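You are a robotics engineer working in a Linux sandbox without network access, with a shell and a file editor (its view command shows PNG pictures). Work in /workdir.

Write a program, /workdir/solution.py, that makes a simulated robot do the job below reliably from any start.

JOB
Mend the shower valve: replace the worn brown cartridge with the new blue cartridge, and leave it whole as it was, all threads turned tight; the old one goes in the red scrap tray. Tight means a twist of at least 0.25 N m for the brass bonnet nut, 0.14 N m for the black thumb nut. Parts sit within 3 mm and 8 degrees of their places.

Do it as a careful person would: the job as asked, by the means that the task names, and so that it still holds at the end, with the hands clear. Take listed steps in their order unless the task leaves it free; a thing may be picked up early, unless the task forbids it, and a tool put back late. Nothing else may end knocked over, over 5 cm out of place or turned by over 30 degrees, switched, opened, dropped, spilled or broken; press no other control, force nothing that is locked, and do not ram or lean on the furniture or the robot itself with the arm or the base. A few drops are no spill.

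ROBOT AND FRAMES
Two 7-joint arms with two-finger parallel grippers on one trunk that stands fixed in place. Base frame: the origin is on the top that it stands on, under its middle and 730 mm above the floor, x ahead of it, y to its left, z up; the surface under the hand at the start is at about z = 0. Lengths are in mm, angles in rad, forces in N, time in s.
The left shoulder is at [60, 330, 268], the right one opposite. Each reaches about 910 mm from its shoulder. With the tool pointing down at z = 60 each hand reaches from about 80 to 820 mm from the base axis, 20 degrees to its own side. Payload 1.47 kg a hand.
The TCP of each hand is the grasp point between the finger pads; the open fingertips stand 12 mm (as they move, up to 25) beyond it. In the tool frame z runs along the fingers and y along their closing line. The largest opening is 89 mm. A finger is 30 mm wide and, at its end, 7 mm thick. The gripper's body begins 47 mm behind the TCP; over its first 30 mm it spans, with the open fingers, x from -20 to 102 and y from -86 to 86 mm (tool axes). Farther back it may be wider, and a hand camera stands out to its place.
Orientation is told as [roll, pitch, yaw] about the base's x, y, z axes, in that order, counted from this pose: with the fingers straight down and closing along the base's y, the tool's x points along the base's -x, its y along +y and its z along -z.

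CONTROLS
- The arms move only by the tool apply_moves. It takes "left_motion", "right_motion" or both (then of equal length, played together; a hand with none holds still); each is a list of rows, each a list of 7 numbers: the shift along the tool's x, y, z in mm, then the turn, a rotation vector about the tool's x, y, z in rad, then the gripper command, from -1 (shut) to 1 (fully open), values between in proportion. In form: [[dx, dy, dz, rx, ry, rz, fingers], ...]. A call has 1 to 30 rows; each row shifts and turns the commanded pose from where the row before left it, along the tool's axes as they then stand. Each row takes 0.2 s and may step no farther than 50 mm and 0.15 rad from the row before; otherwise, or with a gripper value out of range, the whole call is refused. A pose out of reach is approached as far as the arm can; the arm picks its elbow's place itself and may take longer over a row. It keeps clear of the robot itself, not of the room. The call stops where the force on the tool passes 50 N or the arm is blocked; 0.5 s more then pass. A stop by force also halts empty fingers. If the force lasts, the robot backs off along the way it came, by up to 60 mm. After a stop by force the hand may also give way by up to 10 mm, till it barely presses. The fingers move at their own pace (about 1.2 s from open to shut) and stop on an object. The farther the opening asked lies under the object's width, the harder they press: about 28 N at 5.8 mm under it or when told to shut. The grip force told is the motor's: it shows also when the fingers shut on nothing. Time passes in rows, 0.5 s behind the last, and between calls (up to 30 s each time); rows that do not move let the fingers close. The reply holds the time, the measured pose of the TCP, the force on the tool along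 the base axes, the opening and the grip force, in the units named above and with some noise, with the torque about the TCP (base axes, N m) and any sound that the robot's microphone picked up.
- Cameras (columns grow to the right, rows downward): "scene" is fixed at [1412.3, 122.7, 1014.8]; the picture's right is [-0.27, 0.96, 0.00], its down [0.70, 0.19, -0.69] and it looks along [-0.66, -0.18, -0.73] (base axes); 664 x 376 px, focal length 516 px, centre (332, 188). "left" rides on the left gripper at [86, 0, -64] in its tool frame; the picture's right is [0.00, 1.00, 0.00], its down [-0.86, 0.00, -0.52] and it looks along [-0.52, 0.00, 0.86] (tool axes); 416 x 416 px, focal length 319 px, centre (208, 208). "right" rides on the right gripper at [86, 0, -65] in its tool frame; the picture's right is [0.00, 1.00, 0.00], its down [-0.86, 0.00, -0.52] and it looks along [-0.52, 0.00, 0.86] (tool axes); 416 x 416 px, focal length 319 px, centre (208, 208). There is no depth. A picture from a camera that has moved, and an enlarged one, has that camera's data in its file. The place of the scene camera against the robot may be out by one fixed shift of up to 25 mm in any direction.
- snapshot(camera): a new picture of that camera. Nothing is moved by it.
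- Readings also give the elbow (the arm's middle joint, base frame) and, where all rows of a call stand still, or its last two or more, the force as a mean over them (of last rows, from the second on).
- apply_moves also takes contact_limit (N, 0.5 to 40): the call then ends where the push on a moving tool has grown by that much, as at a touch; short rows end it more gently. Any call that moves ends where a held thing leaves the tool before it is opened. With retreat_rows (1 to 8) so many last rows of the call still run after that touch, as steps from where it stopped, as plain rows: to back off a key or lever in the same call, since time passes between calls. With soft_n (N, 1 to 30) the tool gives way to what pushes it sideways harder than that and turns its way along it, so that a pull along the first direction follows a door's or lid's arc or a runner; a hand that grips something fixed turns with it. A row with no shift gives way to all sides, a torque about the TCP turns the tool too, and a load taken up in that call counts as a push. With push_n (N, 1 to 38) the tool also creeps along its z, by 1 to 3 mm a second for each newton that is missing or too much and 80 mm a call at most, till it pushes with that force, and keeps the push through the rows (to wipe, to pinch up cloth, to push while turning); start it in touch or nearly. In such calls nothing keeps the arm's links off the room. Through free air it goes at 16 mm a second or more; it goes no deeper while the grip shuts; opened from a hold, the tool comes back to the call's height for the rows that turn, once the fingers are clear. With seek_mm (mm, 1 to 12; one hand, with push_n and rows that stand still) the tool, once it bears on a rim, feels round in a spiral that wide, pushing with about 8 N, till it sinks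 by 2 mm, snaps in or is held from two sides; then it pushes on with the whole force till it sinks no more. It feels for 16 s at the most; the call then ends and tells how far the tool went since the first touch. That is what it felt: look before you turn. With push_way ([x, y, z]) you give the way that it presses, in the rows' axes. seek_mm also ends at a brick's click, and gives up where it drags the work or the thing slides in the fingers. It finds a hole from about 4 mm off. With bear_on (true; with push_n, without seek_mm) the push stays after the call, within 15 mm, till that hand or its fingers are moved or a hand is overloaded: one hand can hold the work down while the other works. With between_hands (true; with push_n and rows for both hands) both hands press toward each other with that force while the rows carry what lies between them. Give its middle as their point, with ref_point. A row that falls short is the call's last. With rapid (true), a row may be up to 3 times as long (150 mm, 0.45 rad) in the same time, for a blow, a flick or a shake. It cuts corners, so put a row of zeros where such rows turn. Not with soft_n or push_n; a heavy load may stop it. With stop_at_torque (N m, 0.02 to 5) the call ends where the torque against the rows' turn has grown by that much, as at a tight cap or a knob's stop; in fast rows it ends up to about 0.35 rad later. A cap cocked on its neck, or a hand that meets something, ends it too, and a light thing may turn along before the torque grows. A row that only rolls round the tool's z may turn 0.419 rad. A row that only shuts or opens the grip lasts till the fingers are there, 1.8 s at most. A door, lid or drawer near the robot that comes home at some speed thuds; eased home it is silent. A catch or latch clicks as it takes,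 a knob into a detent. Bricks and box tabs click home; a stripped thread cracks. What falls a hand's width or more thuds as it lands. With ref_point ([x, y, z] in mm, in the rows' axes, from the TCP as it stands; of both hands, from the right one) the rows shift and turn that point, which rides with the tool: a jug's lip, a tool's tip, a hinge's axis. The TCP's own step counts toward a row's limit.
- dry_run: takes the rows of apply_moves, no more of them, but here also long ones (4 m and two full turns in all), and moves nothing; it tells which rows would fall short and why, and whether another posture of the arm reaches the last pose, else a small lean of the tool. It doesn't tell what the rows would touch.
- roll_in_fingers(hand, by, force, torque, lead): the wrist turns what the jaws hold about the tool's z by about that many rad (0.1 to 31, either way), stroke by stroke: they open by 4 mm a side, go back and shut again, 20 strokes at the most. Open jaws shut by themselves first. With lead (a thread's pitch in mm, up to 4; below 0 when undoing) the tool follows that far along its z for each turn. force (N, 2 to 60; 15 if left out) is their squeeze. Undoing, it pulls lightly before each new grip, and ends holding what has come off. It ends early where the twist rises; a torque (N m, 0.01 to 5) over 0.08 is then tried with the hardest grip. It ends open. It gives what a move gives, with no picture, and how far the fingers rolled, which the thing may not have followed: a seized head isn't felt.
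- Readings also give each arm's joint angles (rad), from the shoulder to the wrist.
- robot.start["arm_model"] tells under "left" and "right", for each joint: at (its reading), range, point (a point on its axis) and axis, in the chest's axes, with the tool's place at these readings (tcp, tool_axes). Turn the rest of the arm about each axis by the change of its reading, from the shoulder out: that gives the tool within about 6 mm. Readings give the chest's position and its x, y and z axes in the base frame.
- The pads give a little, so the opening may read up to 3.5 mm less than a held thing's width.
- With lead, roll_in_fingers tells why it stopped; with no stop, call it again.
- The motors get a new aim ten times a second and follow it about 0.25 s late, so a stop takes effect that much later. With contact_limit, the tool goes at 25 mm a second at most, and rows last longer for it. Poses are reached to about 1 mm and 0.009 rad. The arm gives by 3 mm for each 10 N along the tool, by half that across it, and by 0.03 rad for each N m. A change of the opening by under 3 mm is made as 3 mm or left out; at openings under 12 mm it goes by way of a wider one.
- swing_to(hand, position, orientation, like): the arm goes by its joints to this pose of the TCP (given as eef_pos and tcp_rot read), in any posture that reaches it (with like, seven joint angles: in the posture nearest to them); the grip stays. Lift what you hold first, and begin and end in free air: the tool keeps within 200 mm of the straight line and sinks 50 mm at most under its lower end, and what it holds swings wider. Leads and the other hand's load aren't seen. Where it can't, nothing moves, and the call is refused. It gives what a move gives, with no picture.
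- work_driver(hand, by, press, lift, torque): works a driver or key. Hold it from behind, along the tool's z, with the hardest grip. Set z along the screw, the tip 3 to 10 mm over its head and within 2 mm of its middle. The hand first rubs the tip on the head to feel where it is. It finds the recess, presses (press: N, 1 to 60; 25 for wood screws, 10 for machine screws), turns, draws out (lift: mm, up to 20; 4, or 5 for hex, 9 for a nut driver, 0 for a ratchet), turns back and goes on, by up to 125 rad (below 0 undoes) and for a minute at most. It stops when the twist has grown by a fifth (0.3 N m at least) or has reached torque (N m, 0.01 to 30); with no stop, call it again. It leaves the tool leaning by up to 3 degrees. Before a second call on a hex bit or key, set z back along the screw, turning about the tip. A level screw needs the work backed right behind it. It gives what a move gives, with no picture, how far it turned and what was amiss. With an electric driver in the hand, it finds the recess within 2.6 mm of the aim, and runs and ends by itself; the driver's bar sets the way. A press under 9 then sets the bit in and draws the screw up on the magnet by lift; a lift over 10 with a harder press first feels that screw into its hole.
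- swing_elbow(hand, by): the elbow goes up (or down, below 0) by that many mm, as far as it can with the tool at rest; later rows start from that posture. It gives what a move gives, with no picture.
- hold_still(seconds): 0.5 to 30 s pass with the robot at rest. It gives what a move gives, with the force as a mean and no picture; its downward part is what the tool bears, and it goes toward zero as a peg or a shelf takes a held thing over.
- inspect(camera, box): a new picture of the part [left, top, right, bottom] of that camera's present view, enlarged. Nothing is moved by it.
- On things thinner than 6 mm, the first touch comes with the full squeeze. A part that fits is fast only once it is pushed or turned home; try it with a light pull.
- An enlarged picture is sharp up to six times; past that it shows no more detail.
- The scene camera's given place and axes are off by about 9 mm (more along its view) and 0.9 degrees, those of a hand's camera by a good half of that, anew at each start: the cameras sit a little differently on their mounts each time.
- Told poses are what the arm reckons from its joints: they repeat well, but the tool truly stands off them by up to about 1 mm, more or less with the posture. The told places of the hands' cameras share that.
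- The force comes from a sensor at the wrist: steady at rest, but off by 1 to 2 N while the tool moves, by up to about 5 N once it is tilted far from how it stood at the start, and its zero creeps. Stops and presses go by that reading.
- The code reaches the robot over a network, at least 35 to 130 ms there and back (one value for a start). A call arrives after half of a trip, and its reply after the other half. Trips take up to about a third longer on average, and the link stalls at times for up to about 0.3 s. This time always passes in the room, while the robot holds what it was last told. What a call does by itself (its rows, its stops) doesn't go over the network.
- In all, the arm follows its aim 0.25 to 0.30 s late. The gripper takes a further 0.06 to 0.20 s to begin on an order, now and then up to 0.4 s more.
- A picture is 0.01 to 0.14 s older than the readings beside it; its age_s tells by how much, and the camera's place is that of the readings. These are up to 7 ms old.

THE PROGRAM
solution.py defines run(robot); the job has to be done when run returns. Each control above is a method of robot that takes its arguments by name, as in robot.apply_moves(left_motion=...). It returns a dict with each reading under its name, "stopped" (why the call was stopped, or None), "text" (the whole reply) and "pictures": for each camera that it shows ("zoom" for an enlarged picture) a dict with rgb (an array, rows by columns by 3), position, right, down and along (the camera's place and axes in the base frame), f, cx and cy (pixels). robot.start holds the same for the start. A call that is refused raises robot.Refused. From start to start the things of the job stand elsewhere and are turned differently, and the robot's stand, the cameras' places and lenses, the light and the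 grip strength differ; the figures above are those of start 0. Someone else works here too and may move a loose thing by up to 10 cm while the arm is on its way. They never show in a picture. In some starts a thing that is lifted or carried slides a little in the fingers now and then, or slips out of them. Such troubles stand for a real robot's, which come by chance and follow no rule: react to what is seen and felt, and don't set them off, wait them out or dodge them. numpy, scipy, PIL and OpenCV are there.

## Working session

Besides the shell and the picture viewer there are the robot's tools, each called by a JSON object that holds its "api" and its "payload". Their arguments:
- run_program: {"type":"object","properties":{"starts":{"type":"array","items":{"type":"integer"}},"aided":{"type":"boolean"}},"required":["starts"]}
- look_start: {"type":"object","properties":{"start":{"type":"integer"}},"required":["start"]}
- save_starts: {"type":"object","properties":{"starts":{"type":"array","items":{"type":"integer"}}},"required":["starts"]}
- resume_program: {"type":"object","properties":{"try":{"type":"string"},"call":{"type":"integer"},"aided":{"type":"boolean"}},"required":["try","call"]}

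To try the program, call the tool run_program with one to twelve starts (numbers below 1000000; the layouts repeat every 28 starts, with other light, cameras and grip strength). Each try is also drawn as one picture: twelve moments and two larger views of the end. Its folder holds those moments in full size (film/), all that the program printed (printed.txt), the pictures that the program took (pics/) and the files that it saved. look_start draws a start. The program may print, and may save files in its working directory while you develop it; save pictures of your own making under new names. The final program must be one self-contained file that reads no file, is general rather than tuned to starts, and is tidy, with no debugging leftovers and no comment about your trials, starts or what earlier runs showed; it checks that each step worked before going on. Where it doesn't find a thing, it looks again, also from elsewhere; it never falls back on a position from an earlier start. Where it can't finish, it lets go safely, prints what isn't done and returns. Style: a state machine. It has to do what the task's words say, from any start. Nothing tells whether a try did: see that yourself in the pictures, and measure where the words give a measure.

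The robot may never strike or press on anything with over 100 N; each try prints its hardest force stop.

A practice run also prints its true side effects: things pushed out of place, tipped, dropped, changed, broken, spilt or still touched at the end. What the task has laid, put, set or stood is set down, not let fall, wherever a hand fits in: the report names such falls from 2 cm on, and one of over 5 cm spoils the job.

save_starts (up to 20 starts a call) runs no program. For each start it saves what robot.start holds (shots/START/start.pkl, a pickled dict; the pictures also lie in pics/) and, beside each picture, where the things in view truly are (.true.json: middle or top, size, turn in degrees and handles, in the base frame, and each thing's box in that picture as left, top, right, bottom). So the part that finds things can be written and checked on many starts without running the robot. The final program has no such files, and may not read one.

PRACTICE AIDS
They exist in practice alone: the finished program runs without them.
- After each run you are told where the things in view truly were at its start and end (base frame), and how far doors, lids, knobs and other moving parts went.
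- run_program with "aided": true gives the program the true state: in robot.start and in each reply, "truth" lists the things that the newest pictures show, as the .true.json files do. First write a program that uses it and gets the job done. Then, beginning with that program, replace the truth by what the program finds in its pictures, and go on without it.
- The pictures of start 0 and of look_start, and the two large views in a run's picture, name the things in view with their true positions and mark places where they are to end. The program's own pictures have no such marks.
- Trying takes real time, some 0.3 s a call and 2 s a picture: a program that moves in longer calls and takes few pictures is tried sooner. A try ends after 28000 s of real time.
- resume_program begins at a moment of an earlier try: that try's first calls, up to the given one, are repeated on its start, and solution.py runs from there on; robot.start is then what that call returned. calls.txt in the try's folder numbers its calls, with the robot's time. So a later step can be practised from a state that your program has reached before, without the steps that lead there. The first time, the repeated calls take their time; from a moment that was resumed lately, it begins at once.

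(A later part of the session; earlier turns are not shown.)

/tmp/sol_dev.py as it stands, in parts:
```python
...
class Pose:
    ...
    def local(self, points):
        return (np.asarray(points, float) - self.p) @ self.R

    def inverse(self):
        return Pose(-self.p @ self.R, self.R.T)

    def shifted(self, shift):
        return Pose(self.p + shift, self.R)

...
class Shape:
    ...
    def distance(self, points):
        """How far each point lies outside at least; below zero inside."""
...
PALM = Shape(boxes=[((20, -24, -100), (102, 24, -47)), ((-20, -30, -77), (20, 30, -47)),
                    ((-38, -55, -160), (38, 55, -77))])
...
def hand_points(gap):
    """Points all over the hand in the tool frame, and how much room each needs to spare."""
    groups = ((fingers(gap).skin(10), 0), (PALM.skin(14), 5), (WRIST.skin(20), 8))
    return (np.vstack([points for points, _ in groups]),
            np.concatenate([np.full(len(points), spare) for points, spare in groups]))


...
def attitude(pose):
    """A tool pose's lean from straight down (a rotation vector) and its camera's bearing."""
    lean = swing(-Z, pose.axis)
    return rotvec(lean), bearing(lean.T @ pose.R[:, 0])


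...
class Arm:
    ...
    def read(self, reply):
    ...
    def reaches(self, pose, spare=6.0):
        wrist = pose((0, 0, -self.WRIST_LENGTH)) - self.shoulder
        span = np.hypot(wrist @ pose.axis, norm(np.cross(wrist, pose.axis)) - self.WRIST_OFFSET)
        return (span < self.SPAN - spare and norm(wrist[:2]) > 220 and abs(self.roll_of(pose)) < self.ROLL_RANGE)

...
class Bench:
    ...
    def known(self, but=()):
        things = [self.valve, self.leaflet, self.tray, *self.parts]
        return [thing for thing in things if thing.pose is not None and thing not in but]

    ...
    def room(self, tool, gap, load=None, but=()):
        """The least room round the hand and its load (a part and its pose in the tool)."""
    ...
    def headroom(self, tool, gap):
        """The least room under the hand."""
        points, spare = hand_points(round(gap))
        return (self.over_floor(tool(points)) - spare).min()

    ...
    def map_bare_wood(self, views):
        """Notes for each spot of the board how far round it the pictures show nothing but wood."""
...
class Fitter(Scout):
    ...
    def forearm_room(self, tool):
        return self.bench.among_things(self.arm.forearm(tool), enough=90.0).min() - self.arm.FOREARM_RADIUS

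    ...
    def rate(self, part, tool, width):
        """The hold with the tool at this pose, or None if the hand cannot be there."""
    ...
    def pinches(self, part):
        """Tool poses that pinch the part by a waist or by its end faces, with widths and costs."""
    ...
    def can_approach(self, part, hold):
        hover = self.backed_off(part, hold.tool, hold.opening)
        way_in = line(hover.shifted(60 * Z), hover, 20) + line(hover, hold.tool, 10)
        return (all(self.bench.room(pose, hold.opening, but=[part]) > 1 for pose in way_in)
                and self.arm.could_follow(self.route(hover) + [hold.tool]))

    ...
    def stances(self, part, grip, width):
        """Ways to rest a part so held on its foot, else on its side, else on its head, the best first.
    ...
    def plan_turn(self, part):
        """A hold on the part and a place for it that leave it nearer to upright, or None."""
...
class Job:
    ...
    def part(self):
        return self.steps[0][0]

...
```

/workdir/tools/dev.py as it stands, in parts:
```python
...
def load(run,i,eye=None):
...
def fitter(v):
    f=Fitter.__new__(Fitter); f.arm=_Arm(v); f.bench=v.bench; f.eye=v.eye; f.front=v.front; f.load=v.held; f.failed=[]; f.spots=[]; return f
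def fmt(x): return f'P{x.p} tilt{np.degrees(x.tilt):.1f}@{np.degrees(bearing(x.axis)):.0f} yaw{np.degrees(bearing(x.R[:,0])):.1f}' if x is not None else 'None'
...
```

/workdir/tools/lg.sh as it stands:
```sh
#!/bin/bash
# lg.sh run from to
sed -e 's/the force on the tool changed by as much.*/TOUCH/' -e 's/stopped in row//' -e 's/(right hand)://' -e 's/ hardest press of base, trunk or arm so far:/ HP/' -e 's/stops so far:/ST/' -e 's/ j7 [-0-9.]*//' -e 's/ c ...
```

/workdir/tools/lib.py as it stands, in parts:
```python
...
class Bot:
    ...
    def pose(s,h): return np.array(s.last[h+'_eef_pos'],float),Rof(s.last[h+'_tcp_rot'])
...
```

View /workdir/out/b.png

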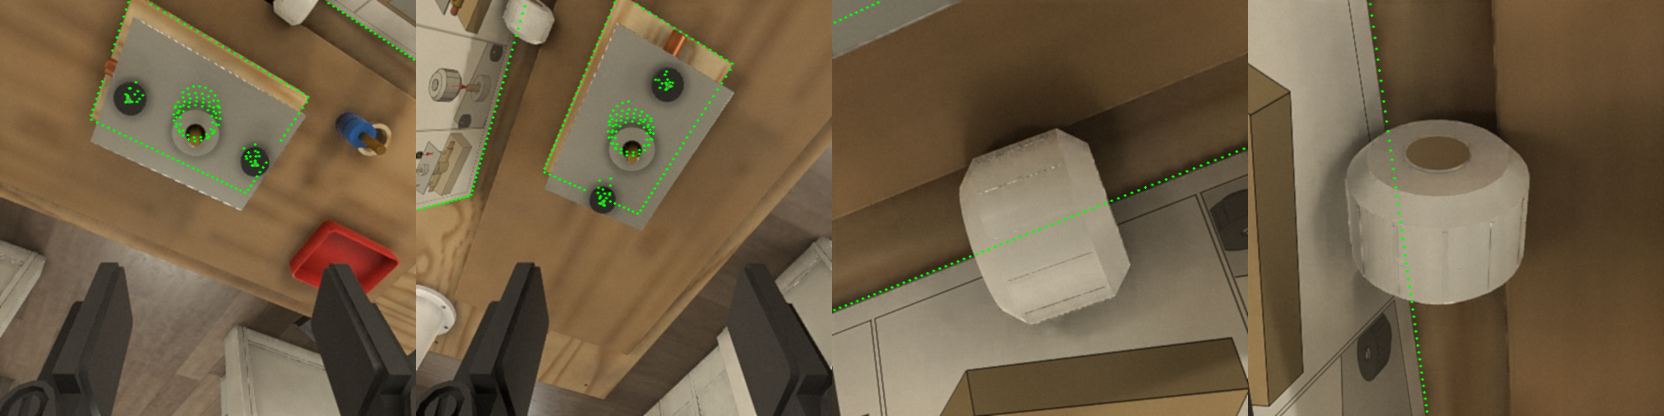

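```bash
cd /workdir/tools; cat > /tmp/a.py <<'E'
exec(open('/workdir/tools/dev.py').read())
from collections import Counter
def why(f,part,tool,width):
    arm,bench=f.arm,f.bench
    shut = part.pose.local(tool(hand_points(width + 3)[0]))
    if not (arm.reaches(tool) and arm.reaches(tool.shifted(60*Z))): return 'reach'
    if bench.headroom(tool,width)<1: return 'head'
    if part.shape.distance(shut).min()<0.5: return 'self'
    if PALM.distance(tool.local(part.pose(part.skin))).min() < 5: return 'palm'
    if f.forearm_room(tool)<5: return 'forearm'
    if bench.room(tool,width+7,but=[part])<=1.5: return 'room'
    return 'ok'
for run,i,k in (('027_start0',19,0),('027_start13',29,1)):
    v=load(run,i); f=fitter(v); b=v.bench; part=b.parts[k]; print(fmt(part.pose))
    b.map_bare_wood([load(run,j,v.eye) for j in range(5)])
    P=list(f.pinches(part)); print(len(P), Counter((w,why(f,part,t,w)) for t,w,c in P))
    ok=[(t,w,c) for t,w,c in P if why(f,part,t,w)=='ok']
    print(Counter(len(f.stances(part,t.inverse()*part.pose,w)) for t,w,c in ok))
    for t,w,c in sorted(ok,key=lambda x:x[2])[:6]:
        h=f.rate(part,t,w); print(np.degrees(attitude(t)[0]),np.degrees(attitude(t)[1]),w,f.can_approach(part,h),[ (round(s[0],1),round(s[1],1)) for s in f.stances(part,t.inverse()*part.pose,w)])
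    print(f.plan_turn(part))
E
python3 /tmp/a.py
```

```text
P[443.83   7.73  25.28] tilt84.3@40 yaw176.3
354 Counter({(33, 'room'): 178, (33, 'forearm'): 87, (44, 'room'): 84, (44, 'forearm'): 5})
Counter()
None
P[ 447.35 -120.18   25.87] tilt180.0@69 yaw39.9
156 Counter({(25, 'room'): 154, (25, 'forearm'): 2})
Counter()
None
```

```bash
cd /workdir/tools; cat > /tmp/a.py <<'E'
exec(open('/workdir/tools/dev.py').read())
for run,i,k in (('027_start0',19,0),('027_start13',29,1)):
    v=load(run,i); f=fitter(v); b=v.bench; part=b.parts[k]; print(fmt(part.pose))
    P=list(f.pinches(part)); out=[]
    for t,w,c in P:
        pts,sp=hand_points(w+7); q=t(pts); best=(1e9,)
        for th in b.known([part]):
            d=th.solid.distance(th.pose.local(q))-sp; j=d.argmin()
            if d[j]<best[0]: best=(round(d[j],1),th.name,pts[j].round(),b.valve.pose.local(q[j]).round())
        out.append((best,np.degrees(attitude(t)[0]).round(),round(np.degrees(attitude(t)[1])),w,t.local(part.place).round()))
    for o in sorted(out,key=lambda o:-o[0][0])[:10]: print(*o)
E
python3 /tmp/a.py
```

```text
P[443.83   7.73  25.28] tilt84.3@40 yaw176.3
(np.float64(0.7), 'leaflet', array([ 15., -27.,  24.]), array([ 14., 164.,  32.])) [23. 12.  0.] 132 33 [-11.  -0.  21.]
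(np.float64(-2.6), 'leaflet', array([ 15., -27.,  24.]), array([ 15., 165.,  29.])) [23. 12.  0.] 132 33 [-11.   0.  17.]
(np.float64(-2.8), 'cover plate', array([ -38.,    0., -105.]), array([ 24.,  57., 123.])) [23. 12.  0.] 132 33 [-6. -0. 17.]
(np.float64(-2.9), 'cover plate', array([102.,  24., -74.]), array([ -1.,  46., 123.])) [-0. -8.  0.] -50 33 [ 0. -0. 17.]
(np.float64(-3.0), 'leaflet', array([102., -24., -47.]), array([ 13., 209., 113.])) [15.  5.  0.] 131 33 [11. -0. 21.]
(np.float64(-3.0), 'cover plate', array([102.,  24., -87.]), array([ -2.,  34., 123.])) [ 8. -1.  0.] -49 33 [ 6. -0. 21.]
(np.float64(-3.2), 'cover plate', array([ 88.,  24., -74.]), array([ -1.,  48., 123.])) [-0. -8.  0.] -50 33 [-11.  -0.  17.]
(np.float64(-3.3), 'cover plate', array([-38.,  55., -91.]), array([ 80.,  57., 120.])) [23. 12.  0.] 132 33 [-6.  0. 21.]
(np.float64(-3.5), 'cover plate', array([102.,  24., -87.]), array([ -2.,  28., 122.])) [ 8. -1.  0.] -49 33 [-0.  0. 21.]
(np.float64(-3.6), 'cover plate', array([ 88.,  24., -74.]), array([ -0.,  53., 122.])) [-0. -8.  0.] -50 33 [-6. -0. 17.]
P[ 447.35 -120.18   25.87] tilt180.0@69 yaw39.9
(np.float64(-4.3), 'valve', array([-12., -30.,  -5.]), array([-96., -30.,  45.])) [-5.  1.  0.] -105 25 [-11.  -0.  21.]
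(np.float64(-4.4), 'valve', array([15., 23., 25.]), array([-96., -29.,  38.])) [ 39. -39.   0.] 45 25 [-11.  -0.  21.]
(np.float64(-6.2), 'cover plate', array([ 88., -24., -87.]), array([-27., -28., 120.])) [-1.  5.  0.] 15 25 [11. -0. 21.]
(np.float64(-6.2), 'cover plate', array([ 75., -24., -74.]), array([-47.,  18., 120.])) [ 4. -4.  0.] 45 25 [ 0.  0. 21.]
(np.float64(-6.2), 'cover plate', array([ 88.,  24., -87.]), array([-27.,  16., 120.])) [-5.  1.  0.] 75 25 [11.  0. 21.]
(np.float64(-6.3), 'cover plate', array([ 75., -24., -74.]), array([-53.,  18., 119.])) [ 4. -4.  0.] 45 25 [ 6. -0. 21.]
(np.float64(-6.4), 'cover plate', array([ 38., -55., -77.]), array([-66.,  30., 120.])) [ 1. -5.  0.] 15 25 [ 6.  0. 21.]
(np.float64(-6.4), 'cover plate', array([-38., -55., -77.]), array([-66., -42., 120.])) [ 5. -1.  0.] -105 25 [-6. -0. 21.]
(np.float64(-6.9), 'valve', array([-15., -23.,  -3.]), array([-93., -21.,  42.])) [-14.   4.   0.] -105 25 [-11.   0.  21.]
(np.float64(-7.1), 'valve', array([ 15., -20., -29.]), array([-89.,   3.,  66.])) [-4. 14.  0.] 15 25 [11. -0. 21.]
```

```bash
cd /workdir; W=210 tools/lg.sh 027_start12 "GYM recovered t674" "END" | grep -v " T " | head -48; echo; W=210 tools/lg.sh 027_start22 "GYM drop" "END" | grep -v " T " | head -60
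```

```text
GYM recovered t674 setbacks 1 turns 1
 #359 t678 apply16 [388.0, -237.1, 195.8] [0.002, 0.007, 2.351] F [0.1, -0.3, -1.6] gap 49.9 J 1.9 1.3 -2.1 2.4 1.0 1.6 0.2 E 274/115
 #360 t679 apply1 [389.4, -237.8, 196.1] [-0.001, -0.002, 2.36] F [-0.2, -0.2, -1.6] gap 49.9 J 1.9 1.2 -2.1 2.4 1.0 1.6 0.2 E 273/118
GYM drop brass bonnet nut kind b at [ 389. -238. 162.] lean 0.00 t679
 #361 t681 apply1 [389.6, -237.7, 197.2] [-0.001, -0.002, 2.36] F [-0.1, -0.5, -0.7] gap 64.3 J 1.9 1.2 -2.1 2.4 1.0 1.6 0.2 E 273/118 heard: thud
 #362 t682 apply3 [389.6, -237.7, 197.2] [-0.001, -0.002, 2.36] F [0.0, -0.5, -0.6] gap 64.3 J 1.9 1.2 -2.1 2.4 1.0 1.6 0.2 E 273/118
park, brass bonnet nut: gym
== back_off [brass bonnet nut] call 362 t682 wall1324
 #363 t683 apply1 [389.6, -237.7, 197.1] [-0.001, -0.002, 2.36] F [-0.1, -0.3, -0.6] gap 72.3 J 1.9 1.2 -2.1 2.4 1.0 1.6 0.2 E 273/118
 #364 t686 apply10c [389.3, -237.9, 236.9] [-0.001, -0.002, 2.36] F [0.0, -0.1, -0.8] gap 72.3 J 1.9 1.2 -2.1 2.4 0.9 1.7 0.2 E 267/131
== pick_up [brass bonnet nut] call 364 t686 wall1328
 #365 t691 apply25 [406.5, -233.5, 339.1] [0.005, -0.002, -0.51] F [-0.2, -0.4, -0.7] gap 72.3 J 2.5 0.5 -2.5 2.1 0.3 1.5 -2.7 E 111/272
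 #367 t694 apply12 [406.3, -233.2, 339.4] [0.0, 0.002, -2.088] F [0.0, -0.5, -0.8] gap 72.3 J 2.2 0.8 -2.3 2.1 0.5 1.6 -1.3 E 178/238
 #369 t698 apply12 [406.4, -233.5, 339.2] [-0.003, 0.002, 2.625] F [-0.1, -0.1, -0.9] gap 72.3 J 1.8 1.1 -2.3 2.0 0.8 1.8 0.0 E 238/174
 #371 t701 apply12 [406.3, -233.5, 339.1] [0.0, -0.003, 1.056] F [-0.2, -0.2, -0.7] gap 72.3 J 1.6 1.3 -2.3 2.0 1.0 2.1 1.4 E 254/104
 places [ 475. -229. 36.] [ 491. -137. 100.] [ 523. -108. 88.] [ 511. -129. 131.] [551. -80. 101.] 17 cpu4.8
 #373 t708 apply5 [452.7, -242.1, 217.0] [0.003, -0.027, 1.323] F [0.0, -0.3, -0.8] gap 72.3 J 1.6 1.4 -2.0 2.2 1.2 1.8 1.1 E 271/77 the right upper arm leant on something, up to 52 N r5: the arm was blocked (u
pick_up, brass bonnet nut: the arm did not get where it was sent
== back_off [brass bonnet nut] call 373 t708 wall1364
 #374 t710 apply1 [452.7, -242.0, 217.0] [0.003, -0.027, 1.323] F [0.1, -0.4, -0.8] gap 80.3 J 1.6 1.4 -2.0 2.2 1.2 1.8 1.1 E 270/76
 #375 t712 apply10c [453.0, -243.6, 257.6] [0.003, -0.027, 1.323] F [0.0, -0.2, -0.9] gap 80.3 J 1.6 1.3 -2.1 2.1 1.1 1.9 1.1 E 262/98
== pick_up [brass bonnet nut] call 375 t712 wall1367
 #376 t719 apply30 [409.3, -234.0, 335.8] [0.003, 0.002, -0.791] F [0.4, -0.7, -0.9] gap 80.3 J 2.3 0.6 -2.4 2.1 0.4 1.5 -2.5 E 142/259
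 #377 t720 apply2 [406.7, -233.5, 340.2] [0.002, -0.002, -0.515] F [0.0, -0.3, -1.0] gap 80.3 J 2.4 0.6 -2.4 2.1 0.4 1.5 -2.7 E 128/265
 #379 t723 apply12 [406.3, -232.3, 340.3] [0.002, -0.002, -2.089] F [0.0, -0.2, -0.7] gap 80.3 J 2.0 0.8 -2.3 2.1 0.6 1.7 -1.4 E 202/219
 #381 t726 apply12 [406.8, -232.8, 340.5] [0.002, 0.002, 2.63] F [0.1, -0.2, -0.9] gap 80.3 J 1.7 1.1 -2.3 2.0 0.8 1.9 -0.1 E 247/152
 #383 t730 apply12 [406.8, -233.4, 340.4] [-0.002, 0.0, 1.05] F [0.0, -0.2, -0.8] gap 80.3 J 1.5 1.4 -2.4 2.0 1.0 2.2 1.3 E 250/84
 places [ 475. -229. 36.] [ 491. -133. 100.] [ 523. -108. 88.] [ 471. -169. 128.] [ 467. -205. 69.] 18 cpu4.8
 #385 t737 apply5 [429.4, -239.8, 282.2] [0.005, -0.033, 1.187] F [0.1, -0.3, -0.8] gap 80.3 J 1.5 1.4 -2.2 2.1 1.1 2.1 1.2 E 264/74 the right upper arm leant on something, up to 51 N r4: the arm was blocked (u
pick_up, brass bonnet nut: the arm did not get where it was sent
== back_off [brass bonnet nut] call 385 t737 wall1401
 #386 t738 apply1 [429.4, -239.7, 282.2] [0.005, -0.033, 1.189] F [0.0, -0.4, -0.7] gap 88.3 J 1.5 1.4 -2.2 2.1 1.1 2.1 1.2 E 264/74
 #387 t741 apply11c [429.5, -241.4, 321.5] [0.005, -0.033, 1.187] F [0.1, -0.2, -1.1] gap 88.3 J 1.5 1.3 -2.3 2.0 1.0 2.1 1.2 E 254/99
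== pick_up [brass bonnet nut] call 387 t741 wall1407
 #388 t748 apply30 [409.3, -233.3, 337.2] [0.002, 0.005, -0.925] F [0.1, -0.6, -0.9] gap 88.3 J 2.3 0.6 -2.4 2.1 0.4 1.5 -2.4 E 147/257
 #389 t749 apply3 [406.7, -233.1, 337.8] [0.002, 0.005, -0.508] F [0.1, -0.4, -0.9] gap 88.3 J 2.4 0.6 -2.4 2.1 0.4 1.5 -2.7 E 128/266
 #390 t750 apply1 [406.7, -232.7, 340.0] [-0.005, 0.0, -0.51] F [-0.2, -0.2, -0.8] gap 88.3 J 2.4 0.6 -2.4 2.1 0.4 1.5 -2.7 E 129/265
 #392 t753 apply12 [406.9, -232.5, 340.4] [0.003, -0.004, -2.093] F [0.0, -0.5, -0.7] gap 88.3 J 2.0 0.9 -2.3 2.1 0.6 1.7 -1.4 E 204/216
 #394 t756 apply12 [407.1, -232.6, 340.9] [0.003, 0.003, 2.628] F [0.2, 0.1, -0.6] gap 88.3 J 1.7 1.2 -2.3 2.0 0.8 1.9 -0.1 E 248/149
 #396 t759 apply12 [406.8, -232.6, 340.7] [-0.003, 0.0, 1.056] F [0.2, -0.2, -0.6] gap 88.3 J 1.5 1.4 -2.4 2.0 1.0 2.2 1.3 E 250/82
 places [ 471. -225. 36.] [ 523. -108. 88.] [ 491. -133. 100.] [ 483. -161. 141.] [ 523. -129. 124.] 14 cpu4.6
 #398 t766 apply5 [426.2, -237.4, 289.3] [0.0, -0.03, 1.173] F [0.2, -0.3, -1.0] gap 88.3 J 1.5 1.4 -2.3 2.1 1.1 2.1 1.2 E 263/75 the right upper arm leant on something, up to 49 N r4: the arm was blocked (uppe
pick_up, brass bonnet nut: the arm did not get where it was sent
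== back_off [brass bonnet nut] call 398 t766 wall1445
 #399 t767 apply1 [426.1, -237.3, 289.3] [-0.002, -0.028, 1.173] F [0.1, -0.5, -0.7] gap 88.3 J 1.5 1.4 -2.3 2.1 1.1 2.1 1.2 E 263/75
 #400 t770 apply10c [426.2, -238.9, 329.4] [-0.002, -0.03, 1.173] F [0.0, -0.5, -0.8] gap 88.3 J 1.5 1.3 -2.3 2.0 1.0 2.1 1.2 E 253/100
== pick_up [brass bonnet nut] call 400 t770 wall1450
 #401 t776 apply30 [408.4, -233.5, 337.8] [0.0, 0.002, -1.047] F [0.1, -0.4, -0.9] gap 88.3 J 2.3 0.7 -2.3 2.1 0.4 1.5 -2.3 E 149/255

GYM drop worn cartridge kind b at [ 415. -292. 113.] lean 0.00 t431
 #255 t432 apply1 [414.2, -291.5, 189.2] [0.0, 0.0, 2.354] F [-0.4, -0.3, 0.4] gap 23.5 J 0.3 -0.3 -0.2 2.5 -0.1 1.0 1.0 E -19/293 heard: thud
 #256 t434 apply3 [414.2, -291.5, 189.2] [0.0, 0.0, 2.354] F [-0.4, -0.2, 0.4] gap 23.5 J 0.3 -0.3 -0.2 2.5 -0.1 1.0 1.0 E -19/293
scrap, worn cartridge: gym
== back_off [worn cartridge] call 256 t434 wall923
 #257 t435 apply1 [414.2, -291.5, 189.1] [0.0, 0.0, 2.354] F [-0.5, -0.4, 0.4] gap 31.6 J 0.3 -0.3 -0.2 2.5 -0.1 1.0 1.0 E -19/293
 #258 t437 apply10c [414.3, -291.9, 229.7] [0.0, 0.0, 2.354] F [-0.5, -0.5, 0.4] gap 31.6 J 0.3 -0.4 -0.2 2.4 -0.1 1.1 1.0 E -21/291
== pick_up [worn cartridge] call 258 t437 wall928
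 #259 t440 apply10 [779.6, -94.2, 256.8] [-0.496, 0.169, 2.307] F [-0.5, -0.1, 0.3] gap 31.6 J 0.4 0.7 -0.1 1.2 0.2 0.7 1.0 E 13/200
 tray share 0.79
 fit_tray [818.26 28.39 27. ] -> True
 tray_is_filled -> False
 #261 t446 apply27 [416.8, -292.1, 339.7] [0.002, 0.0, -0.674] F [0.0, -0.7, 0.7] gap 31.6 J 0.2 -0.4 -0.1 2.1 -0.0 1.4 -2.3 E -14/290
 #262 t447 apply1 [418.4, -290.5, 340.2] [0.0, 0.0, -0.674] F [-0.3, -0.4, 0.4] gap 31.6 J 0.2 -0.4 -0.1 2.1 -0.0 1.4 -2.3 E -13/290
 #264 t450 apply12 [418.6, -290.4, 340.6] [0.0, 0.002, -2.255] F [-0.4, -0.3, 0.3] gap 31.6 J -0.0 -0.4 0.1 2.1 0.0 1.4 -0.8 E 14/290
 #266 t453 apply12 [418.9, -290.5, 340.4] [-0.002, 0.002, 2.461] F [-0.4, -0.4, 0.1] gap 31.6 J -0.3 -0.4 0.3 2.1 0.1 1.4 0.7 E 43/288
 #267 t454 apply1 [416.8, -291.2, 340.3] [0.006, -0.004, 2.463] F [-0.5, -0.4, 0.2] gap 31.6 J -0.3 -0.4 0.3 2.1 0.1 1.4 0.7 E 43/288
 #269 t457 apply12 [417.6, -291.2, 340.0] [0.003, 0.003, 0.893] F [-0.3, -0.3, 0.4] gap 31.6 J -0.6 -0.5 0.5 2.1 0.2 1.5 2.1 E 84/280
 places [ 557. -260. 58.] [ 445. -246. 26.] [ 508. -141. 97.] [ 473. -183. 122.] [ 466. -197. 62.] 13 cpu4.1
 #271 t462 apply5 [554.6, -291.2, 183.7] [0.01, 0.003, 1.363] F [-0.5, -0.2, 0.5] gap 31.6 J -0.6 0.2 0.7 2.0 -0.1 1.0 2.0 E -28/281
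 #272 t463 apply1 [556.0, -293.9, 184.8] [-0.004, -0.004, 1.363] F [-0.3, -0.3, 0.5] gap 31.6 J -0.6 0.2 0.7 2.0 -0.1 1.0 1.9 E -27/282
 #274 t466 apply14 [588.4, -252.8, 184.9] [0.0, 0.007, -3.002] F [0.0, -0.5, 0.6] gap 31.6 J -0.7 0.4 0.9 1.9 -0.4 1.1 0.3 E -75/260
 #275 t467 apply1 [588.2, -251.7, 184.9] [0.002, 0.0, -3.002] F [-0.2, -0.4, 0.5] gap 31.6 J -0.7 0.4 0.9 1.8 -0.4 1.1 0.3 E -76/259
 #277 t471 apply14 [537.8, -234.3, 184.0] [0.002, -0.004, -1.084] F [-0.4, -0.3, 0.4] gap 31.6 J -1.1 0.5 1.4 2.0 -0.6 1.1 -1.5 E -124/255
 examine worn cartridge [ 557.47 -260.5 57.9 ] 34.56 -> None cpu3.6
 #279 t476 apply3 [424.1, -223.0, 152.6] [0.005, 0.0, -1.012] F [-0.6, -0.6, 0.1] gap 31.6 J -1.6 0.6 1.9 2.5 -0.6 1.0 -1.4 E -149/258
 #281 t479 apply14 [475.3, -235.4, 152.1] [0.0, 0.003, -2.932] F [-0.2, -0.6, 0.4] gap 31.6 J -1.7 0.1 2.0 2.3 -0.2 0.9 0.1 E -34/293
 #283 t482 apply14 [445.4, -277.9, 152.4] [-0.003, -0.002, 1.435] F [-0.4, 0.1, 0.2] gap 31.6 J -2.1 0.3 2.3 2.4 -0.2 0.9 2.0 E -55/293
 examine worn cartridge [ 445.2 -246.46 25.88] 34.56 -> P[ 408.05 -266.03 26.35] tilt90.0@34 yaw124.2 cpu3.7
 first_hold worn cartridge -> None
== turn_upright [worn cartridge] call 284 t482 wall1002
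 place_for worn cartridge P[-71.73 -0. 11.12] tilt85.0@0 yaw-99.6 10 -> P[ 685.49 -163.78 43.29] tilt175.0@-75 yaw-75.0
 plan_turn worn cartridge -> (Hold([ 466.32 -226.39 43.68] lean[ 2.81 -4.13 0. ] side34 w10 o25 c1.26) P[ 685.49 -163.78 43.29] tilt175.0@-75 yaw-75.0)
 #286 t488 apply1 [445.5, -278.2, 152.4] [-0.002, 0.0, 1.438] F [-0.3, -0.1, 0.4] gap 24.8 J -2.1 0.2 2.3 2.4 -0.2 0.9 2.0 E -55/293
 #287 t492 apply21 [463.4, -228.8, 83.7] [0.0, 0.084, -2.547] F [-0.4, -0.2, 0.5] gap 24.8 J -1.2 0.2 1.4 2.5 -0.3 0.6 -0.2 E -51/287
 #288 t495 apply10c [466.3, -226.6, 43.6] [0.002, 0.085, -2.547] F [-0.6, -0.3, 0.8] gap 24.8 J -0.9 0.3 1.0 2.5 -0.5 0.5 0.0 E -82/270
 #289 t496 apply1 [466.1, -226.6, 43.4] [0.002, 0.085, -2.547] F [-0.5, -0.2, 0.4] gap 10.0 J -0.9 0.3 1.0 2.5 -0.5 0.5 0.0 E -82/270
 #290 t498 apply3c [466.0, -227.1, 55.4] [0.002, 0.085, -2.548] F [-0.3, -0.3, -0.2] gap 10.0 J -0.9 0.3 1.1 2.5 -0.5 0.5 -0.0 E -74/276
 #291 t499 apply24 [466.2, -226.6, 129.8] [0.002, 0.087, -2.545] F [-0.5, -0.4, 0.2] gap 0.0 J -1.7 0.2 1.9 2.4 -0.3 0.7 -0.1 E -62/289 r5: the held thing left the tool
turn_upright, worn cartridge: it slipped out of the fingers
== back_off [worn cartridge] call 291 t499 wall1025
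 #292 t500 apply1 [466.5, -227.0, 129.7] [0.002, 0.085, -2.547] F [-0.5, -0.6, 0.4] gap 8.1 J -1.7 0.2 1.9 2.4 -0.3 0.7 -0.1 E -62/289
 #293 t503 apply10c [463.2, -228.4, 170.0] [0.002, 0.087, -2.547] F [-0.4, -0.4, 0.3] gap 8.1 J -1.8 0.4 2.0 2.4 -0.4 0.9 -0.1 E -93/283
== pick_up [worn cartridge] call 293 t503 wall1030
 #294 t506 apply14 [775.0, -91.1, 256.3] [-0.496, 0.161, 2.311] F [-0.2, -0.7, 0.4] gap 8.1 J -2.3 -0.9 2.2 1.2 1.0 0.9 0.7 E 95/169
 tray share 0.81
 fit_tray [813.66 32.32 27. ] -> True
 tray_is_filled -> False
 #296 t513 apply28 [465.4, -226.8, 339.5] [0.002, 0.0, -0.532] F [-0.3, -0.5, 0.2] gap 8.1 J -1.8 0.4 2.2 1.9 -0.3 1.4 -2.1 E -84/286
 #298 t516 apply12 [465.4, -226.6, 340.0] [0.0, 0.002, -2.112] F [-0.5, -0.2, 0.4] gap 8.1 J -2.1 0.3 2.4 1.9 -0.2 1.4 -0.6 E -54/293
 #300 t519 apply12 [465.6, -226.4, 340.1] [-0.002, 0.002, 2.604] F [-0.6, -0.5, 0.5] gap 8.1 J -2.3 0.2 2.6 1.9 -0.1 1.4 0.9 E -38/295
 #302 t522 apply12 [465.7, -226.2, 340.4] [-0.002, -0.002, 1.033] F [-0.4, -0.4, 0.5] gap 8.1 J -2.3 0.2 2.6 1.9 -0.1 1.4 2.5 E -34/296
 places [ 553. -252. 61.] [ 455. -252. 26.] [ 504. -132. 96.] [546. -90. 96.] [ 483. -182. 71.] 15 cpu3.5
 #304 t527 apply5 [551.5, -283.9, 187.1] [0.003, 0.002, 1.379] F [-0.7, -0.7, 0.4] gap 8.1 J -2.4 -0.2 2.5 2.0 0.1 1.0 1.8 E 24/283
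 #306 t531 apply14 [583.4, -242.3, 188.0] [0.002, -0.002, -2.981] F [-0.4, -0.5, 0.6] gap 8.1 J -2.4 -0.3 2.5 1.9 0.2 1.1 -0.1 E 38/269
 #308 t534 apply14 [533.8, -225.7, 187.9] [-0.003, -0.002, -1.063] F [-0.2, -0.5, 0.3] gap 8.1 J -2.3 -0.1 2.5 2.0 0.1 1.0 -1.9 E 17/286
 examine worn cartridge [ 553.34 -251.73 61.17] 34.56 -> None cpu4.1
 #310 t539 apply3 [433.9, -226.8, 152.0] [0.0, -0.003, -1.021] F [-0.4, -0.3, 0.0] gap 8.1 J -2.3 0.2 2.6 2.5 -0.1 0.9 -1.7 E -29/296
 #312 t543 apply14 [485.1, -240.5, 152.9] [-0.004, 0.002, -2.946] F [-0.4, -0.3, 0.3] gap 8.1 J -2.3 0.0 2.5 2.3 -0.0 0.9 0.0 E -5/294
 #314 t546 apply14 [454.6, -283.6, 152.5] [-0.002, -0.003, 1.414] F [-0.4, -0.3, 0.4] gap 8.1 J -2.4 0.2 2.5 2.4 -0.1 0.9 1.9 E -30/296
```

```bash
cd /workdir; W=250 tools/lg.sh 027_start22 "#314" "END" | grep -v " T " | sed -n 2,42p; python3 -c "
import pickle,numpy as np
s=pickle.load(open('shots/0/start.pkl','rb')); m=s['arm_model']['right']
for k,v in m.items(): print(k,np.round(v,2).tolist())"
```

```text
 examine worn cartridge [ 455.1 -251.73 25.88] 34.56 -> P[ 411.78 -271.43 26.38] tilt90.0@33 yaw-57.5 cpu3.6
 first_hold worn cartridge -> None
== turn_upright [worn cartridge] call 315 t546 wall1112
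 place_for worn cartridge P[-71.73 0. 11.12] tilt85.0@-0 yaw152.2 10 -> P[ 699.67 -121.37 43.32] tilt175.0@-75 yaw-75.0
 plan_turn worn cartridge -> (Hold([ 471.23 -233.56 43.71] lean[ 2.69 -4.22 0. ] side33 w10 o25 c1.11) P[ 699.67 -121.37 43.32] tilt175.0@-75 yaw-75.0)
 #317 t552 apply1 [454.7, -283.3, 152.4] [0.0, -0.004, 1.417] F [-0.6, -0.2, 0.3] gap 24.8 J -2.4 0.2 2.5 2.4 -0.1 0.9 1.9 E -29/296
 #318 t556 apply20 [468.2, -235.5, 84.1] [-0.002, 0.086, -2.578] F [-0.6, -0.4, 0.4] gap 24.8 J -2.0 -0.1 2.3 2.5 0.1 0.5 -0.5 E 13/291
 #319 t559 apply10c [471.3, -233.3, 44.1] [-0.002, 0.088, -2.578] F [-0.7, -0.2, 0.5] gap 24.8 J -2.2 -0.2 2.4 2.5 0.4 0.4 -0.6 E 43/278
 #320 t560 apply1 [471.3, -233.4, 44.0] [-0.002, 0.088, -2.578] F [-0.5, -0.3, 0.3] gap 10.0 J -2.2 -0.2 2.4 2.5 0.4 0.4 -0.6 E 43/278
 #321 t562 apply3c [471.0, -233.4, 56.0] [-0.002, 0.088, -2.578] F [-0.5, -0.3, -0.2] gap 10.0 J -2.2 -0.2 2.4 2.5 0.3 0.5 -0.6 E 36/283
 #322 t568 apply27 [698.8, -120.2, 67.6] [-0.004, 0.093, 1.831] F [-0.7, -0.5, -0.1] gap 10.0 J -2.4 -1.0 2.4 1.2 0.6 1.2 1.4 E 78/118
 #323 t568 apply1 [699.5, -122.0, 68.6] [0.007, 0.084, 1.832] F [-0.5, -0.4, -0.2] gap 10.0 J -2.4 -1.0 2.4 1.1 0.6 1.2 1.4 E 78/116
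 #324 t571 apply11c [699.7, -121.7, 43.7] [0.007, 0.084, 1.831] F [-0.5, -0.2, 0.9] gap 10.0 J -2.4 -1.1 2.4 1.2 0.6 1.1 1.4 E 80/105 r9: TOUCH
 #325 t572 apply1 [699.6, -121.7, 43.6] [0.007, 0.084, 1.831] F [-0.2, -0.3, 0.4] gap 24.3 J -2.4 -1.1 2.4 1.2 0.6 1.1 1.4 E 80/105
 #326 t573 apply4 [698.9, -119.1, 83.8] [0.007, 0.084, 1.831] F [-0.2, -0.3, 0.1] gap 24.3 J -2.4 -1.0 2.4 1.1 0.6 1.2 1.4 E 78/119
== pick_up [worn cartridge] call 326 t573 wall1157
 #327 t574 apply3 [698.0, -130.9, 152.3] [0.0, 0.002, 1.574] F [-0.6, -0.1, -0.2] gap 24.3 J -2.4 -0.9 2.3 1.1 0.7 1.4 1.6 E 76/144
 #329 t578 apply16 [689.4, -95.5, 156.6] [0.0, 0.265, -2.791] F [-0.3, -0.3, 0.2] gap 24.3 J -2.4 -0.6 2.6 1.5 0.4 0.8 -0.2 E 61/209
 #331 t582 apply16 [669.6, -79.9, 152.9] [0.005, -0.001, -0.873] F [-0.5, -0.1, 0.3] gap 24.3 J -2.4 -0.8 2.6 1.2 0.4 1.2 -2.1 E 54/172
 #332 t583 apply1 [669.8, -77.5, 152.1] [-0.004, 0.002, -0.875] F [-0.3, -0.4, 0.1] gap 24.3 J -2.4 -0.8 2.6 1.2 0.4 1.3 -2.1 E 54/169
 examine worn cartridge [693.63 -99.31 26.17] 39.56 -> P[680.89 -53.27 25.87] tilt90.0@-75 yaw15.1 cpu3.9
 first_hold worn cartridge -> None
== turn_upright [worn cartridge] call 333 t583 wall1176
 place_for worn cartridge P[-52.98 -0. 58.7 ] tilt125.0@-0 yaw-130.5 10 -> P[ 675. -124.48 89.07] tilt125.0@-75 yaw-75.0
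 plan_turn worn cartridge -> (Hold([ 700.99 -127.67 43.56] lean[33.79 9.13 0. ] side-75 w10 o25 c1.03) P[ 675. -124.48 89.07] tilt125.0@-75 yaw-75.0)
 #336 t588 apply1 [669.7, -77.5, 151.9] [-0.004, 0.002, -0.875] F [-0.3, -0.3, 0.2] gap 24.3 J -2.4 -0.8 2.6 1.2 0.4 1.3 -2.1 E 54/169
 #337 t595 apply30 [706.5, -146.0, 87.1] [0.009, -0.614, 1.833] F [-0.2, -0.1, 0.2] gap 24.3 J -2.7 -1.1 2.4 1.0 1.2 1.6 1.0 E 64/98
 #338 t596 apply2 [706.3, -145.8, 72.2] [0.007, -0.616, 1.836] F [-0.4, -0.3, 0.4] gap 24.3 J -2.7 -1.1 2.4 1.0 1.2 1.5 1.0 E 65/92
 #339 t598 apply9c [700.7, -126.0, 42.9] [0.008, -0.616, 1.834] F [-0.5, -0.3, 0.5] gap 24.3 J -2.7 -1.1 2.5 1.0 1.2 1.5 1.0 E 67/86
 #340 t600 apply1 [700.7, -125.9, 42.8] [0.008, -0.615, 1.834] F [-0.4, -0.2, 0.3] gap 24.0 J -2.7 -1.1 2.5 1.0 1.2 1.5 1.0 E 67/86
 #341 t600 apply1 [700.7, -125.9, 42.7] [0.008, -0.615, 1.834] F [-0.5, -0.3, 0.3] gap 31.6 J -2.7 -1.1 2.5 1.0 1.2 1.5 1.0 E 67/86
turn_upright, worn cartridge: the fingers shut to 24 mm, not on it
== back_off [worn cartridge] call 341 t600 wall1203
 #342 t602 apply1 [700.7, -125.9, 42.7] [0.008, -0.615, 1.834] F [-0.4, -0.3, 0.3] gap 39.7 J -2.7 -1.1 2.5 1.0 1.2 1.5 1.0 E 67/86
 #343 t604 apply11c [707.1, -148.0, 75.3] [0.008, -0.615, 1.834] F [-0.4, -0.2, 0.2] gap 39.7 J -2.7 -1.1 2.5 1.0 1.2 1.5 1.0 E 64/94
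== pick_up [worn cartridge] call 343 t604 wall1207
 #344 t606 apply7 [697.7, -132.0, 152.2] [-0.005, 0.0, 1.569] F [-0.3, -0.9, 0.0] gap 39.7 J -2.3 -1.0 2.1 1.1 0.8 1.4 1.5 E 92/132
 #345 t607 apply1 [698.1, -129.1, 152.1] [0.004, 0.003, 1.569] F [-0.3, -0.4, 0.2] gap 39.7 J -2.3 -1.0 2.1 1.1 0.8 1.4 1.5 E 89/129
 #347 t611 apply16 [689.3, -93.9, 156.5] [0.003, 0.26, -2.793] F [-0.5, -0.1, 0.1] gap 39.7 J -2.2 -0.7 2.3 1.5 0.7 0.9 -0.4 E 95/192
 #348 t612 apply1 [689.2, -95.1, 156.2] [0.002, 0.26, -2.794] F [-0.3, -0.2, 0.2] gap 39.7 J -2.2 -0.7 2.3 1.5 0.7 0.9 -0.4 E 96/193
 #350 t616 apply16 [669.4, -78.6, 151.5] [0.0, 0.002, -0.869] F [-0.2, -0.1, 0.3] gap 39.7 J -2.4 -0.8 2.6 1.2 0.4 1.2 -2.1 E 53/171
at [1.07, -0.54, -0.42, 2.15, -0.21, 1.49, -2.42]
range [[-3.05, 3.05], [-2.02, 2.06], [-3.05, 3.05], [-0.05, 3.16], [-3.05, 3.05], [-1.66, 3.11], [-3.05, 3.05]]
point [[60.0, -330.0, 0.0], [60.0, -330.0, 0.0], [-13.2, -462.9, 250.7], [25.2, -437.2, 275.6], [296.4, -219.8, 325.7], [296.4, -219.8, 325.7], [353.5, -169.3, 228.9]]
axis [[0.0, 0.0, 1.0], [-0.88, 0.48, 0.0], [-0.25, -0.45, 0.86], [-0.63, 0.74, 0.21], [0.75, 0.66, -0.07], [-0.66, 0.75, 0.0], [0.0, 0.0, -1.0]]Traceback (most recent call last):
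  File "<string>", line 4, in <module>
    for k,v in m.items(): print(k,np.round(v,2).tolist())
                                  ~~~~~~~~^^^^^
    return _wrapfunc(a, 'round', decimals=decimals, out=out)
    return _wrapit(obj, method, *args, **kwds)
    result = getattr(arr, method)(*args, **kwds)
numpy._core._exceptions._UFuncOutputCastingError: Cannot cast ufunc 'multiply' output from dtype('float64') to dtype('bool') with casting rule 'same_kind'
```

```bash
cd /workdir; for s in 0 6 4 1 7 13 11 2 16 12 3 22; do echo -n "$s: "; sed -n '1,/GYM drop/p' runs/027_start$s/printed.txt | grep -oE " E -?[0-9]+/" | tr -d 'E/ ' | awk 'NR%7==0{printf "%s ",$1}'; echo; done; for s in 12 22; do echo -n "$s J1/J3: "; sed -n '1,/GYM drop/p' runs/027_start$s/printed.txt | grep -oE " J [-0-9. ]+" | awk 'NR%6==0{printf "%s/%s ",$2,$4}'; echo; done
```

```text
0: 55 88 104 
6: 9 6 72 
4: 155 106 189 
1: 47 76 104 85 15 133 136 14 16 14 
7: 170 78 194 168 249 35 31 243 245 52 203 
13: 124 130 138 133 39 31 34 189 188 160 94 
11: 46 61 111 
2: 168 194 266 234 257 92 257 178 159 156 188 138 135 135 204 166 156 157 274 231 
16: -2 -38 9 -11 1 -0 1 0 0 -0 -0 9 -1 11 -59 10 -39 -45 -46 57 -40 
12: 22 33 99 87 152 134 16 18 19 119 63 145 132 54 173 46 172 173 61 -16 39 42 48 12 7 69 14 
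3: 151 169 224 -29 21 24 8 11 14 12 12 93 80 106 103 1 24 13 11 1 6 4 23 -46 12 -33 104 
22: 26 10 63 -76 30 88 13 77 12 9 5 90 71 106 107 104 23 103 85 -16 11 -29 8 -18 27 21 -11 14 2 
12 J1/J3: 1.0/-0.7 0.9/-0.5 1.4/-1.2 2.3/-2.0 1.8/-1.4 1.8/-1.5 1.8/-1.5 1.8/-1.5 1.2/-0.8 1.2/-0.8 1.3/-0.9 1.3/-0.9 1.7/-1.4 1.1/-1.1 1.5/-1.4 1.5/-1.4 0.9/-0.5 0.9/-0.5 1.5/-1.4 1.1/-0.8 1.4/-1.4 1.4/-1.3 1.0/-0.5 1.0/-0.7 1.0/-0.6 0.9/-0.9 1.0/-0.6 0.6/-0.2 1.3/-1.0 1.2/-0.8 0.7/-0.2 
22 J1/J3: 1.1/-0.8 1.0/-0.6 1.2/-0.9 1.3/-1.1 1.3/-1.1 1.7/-1.4 1.8/-1.4 1.1/-0.7 1.2/-0.8 1.7/-1.4 1.2/-0.8 1.0/-0.6 0.7/-0.3 0.8/-0.6 1.1/-0.7 0.6/-0.1 0.6/-0.1 1.2/-1.0 0.5/-0.1 0.7/-0.3 1.2/-1.0 1.2/-0.8 0.6/-0.1 0.5/-0.4 0.6/-0.2 0.4/-0.6 0.6/-0.1 0.2/0.3 0.8/-0.4 0.7/-0.3 0.3/0.2 0.3/-0.1 0.5/-0.1 0.3/-0.2 
```

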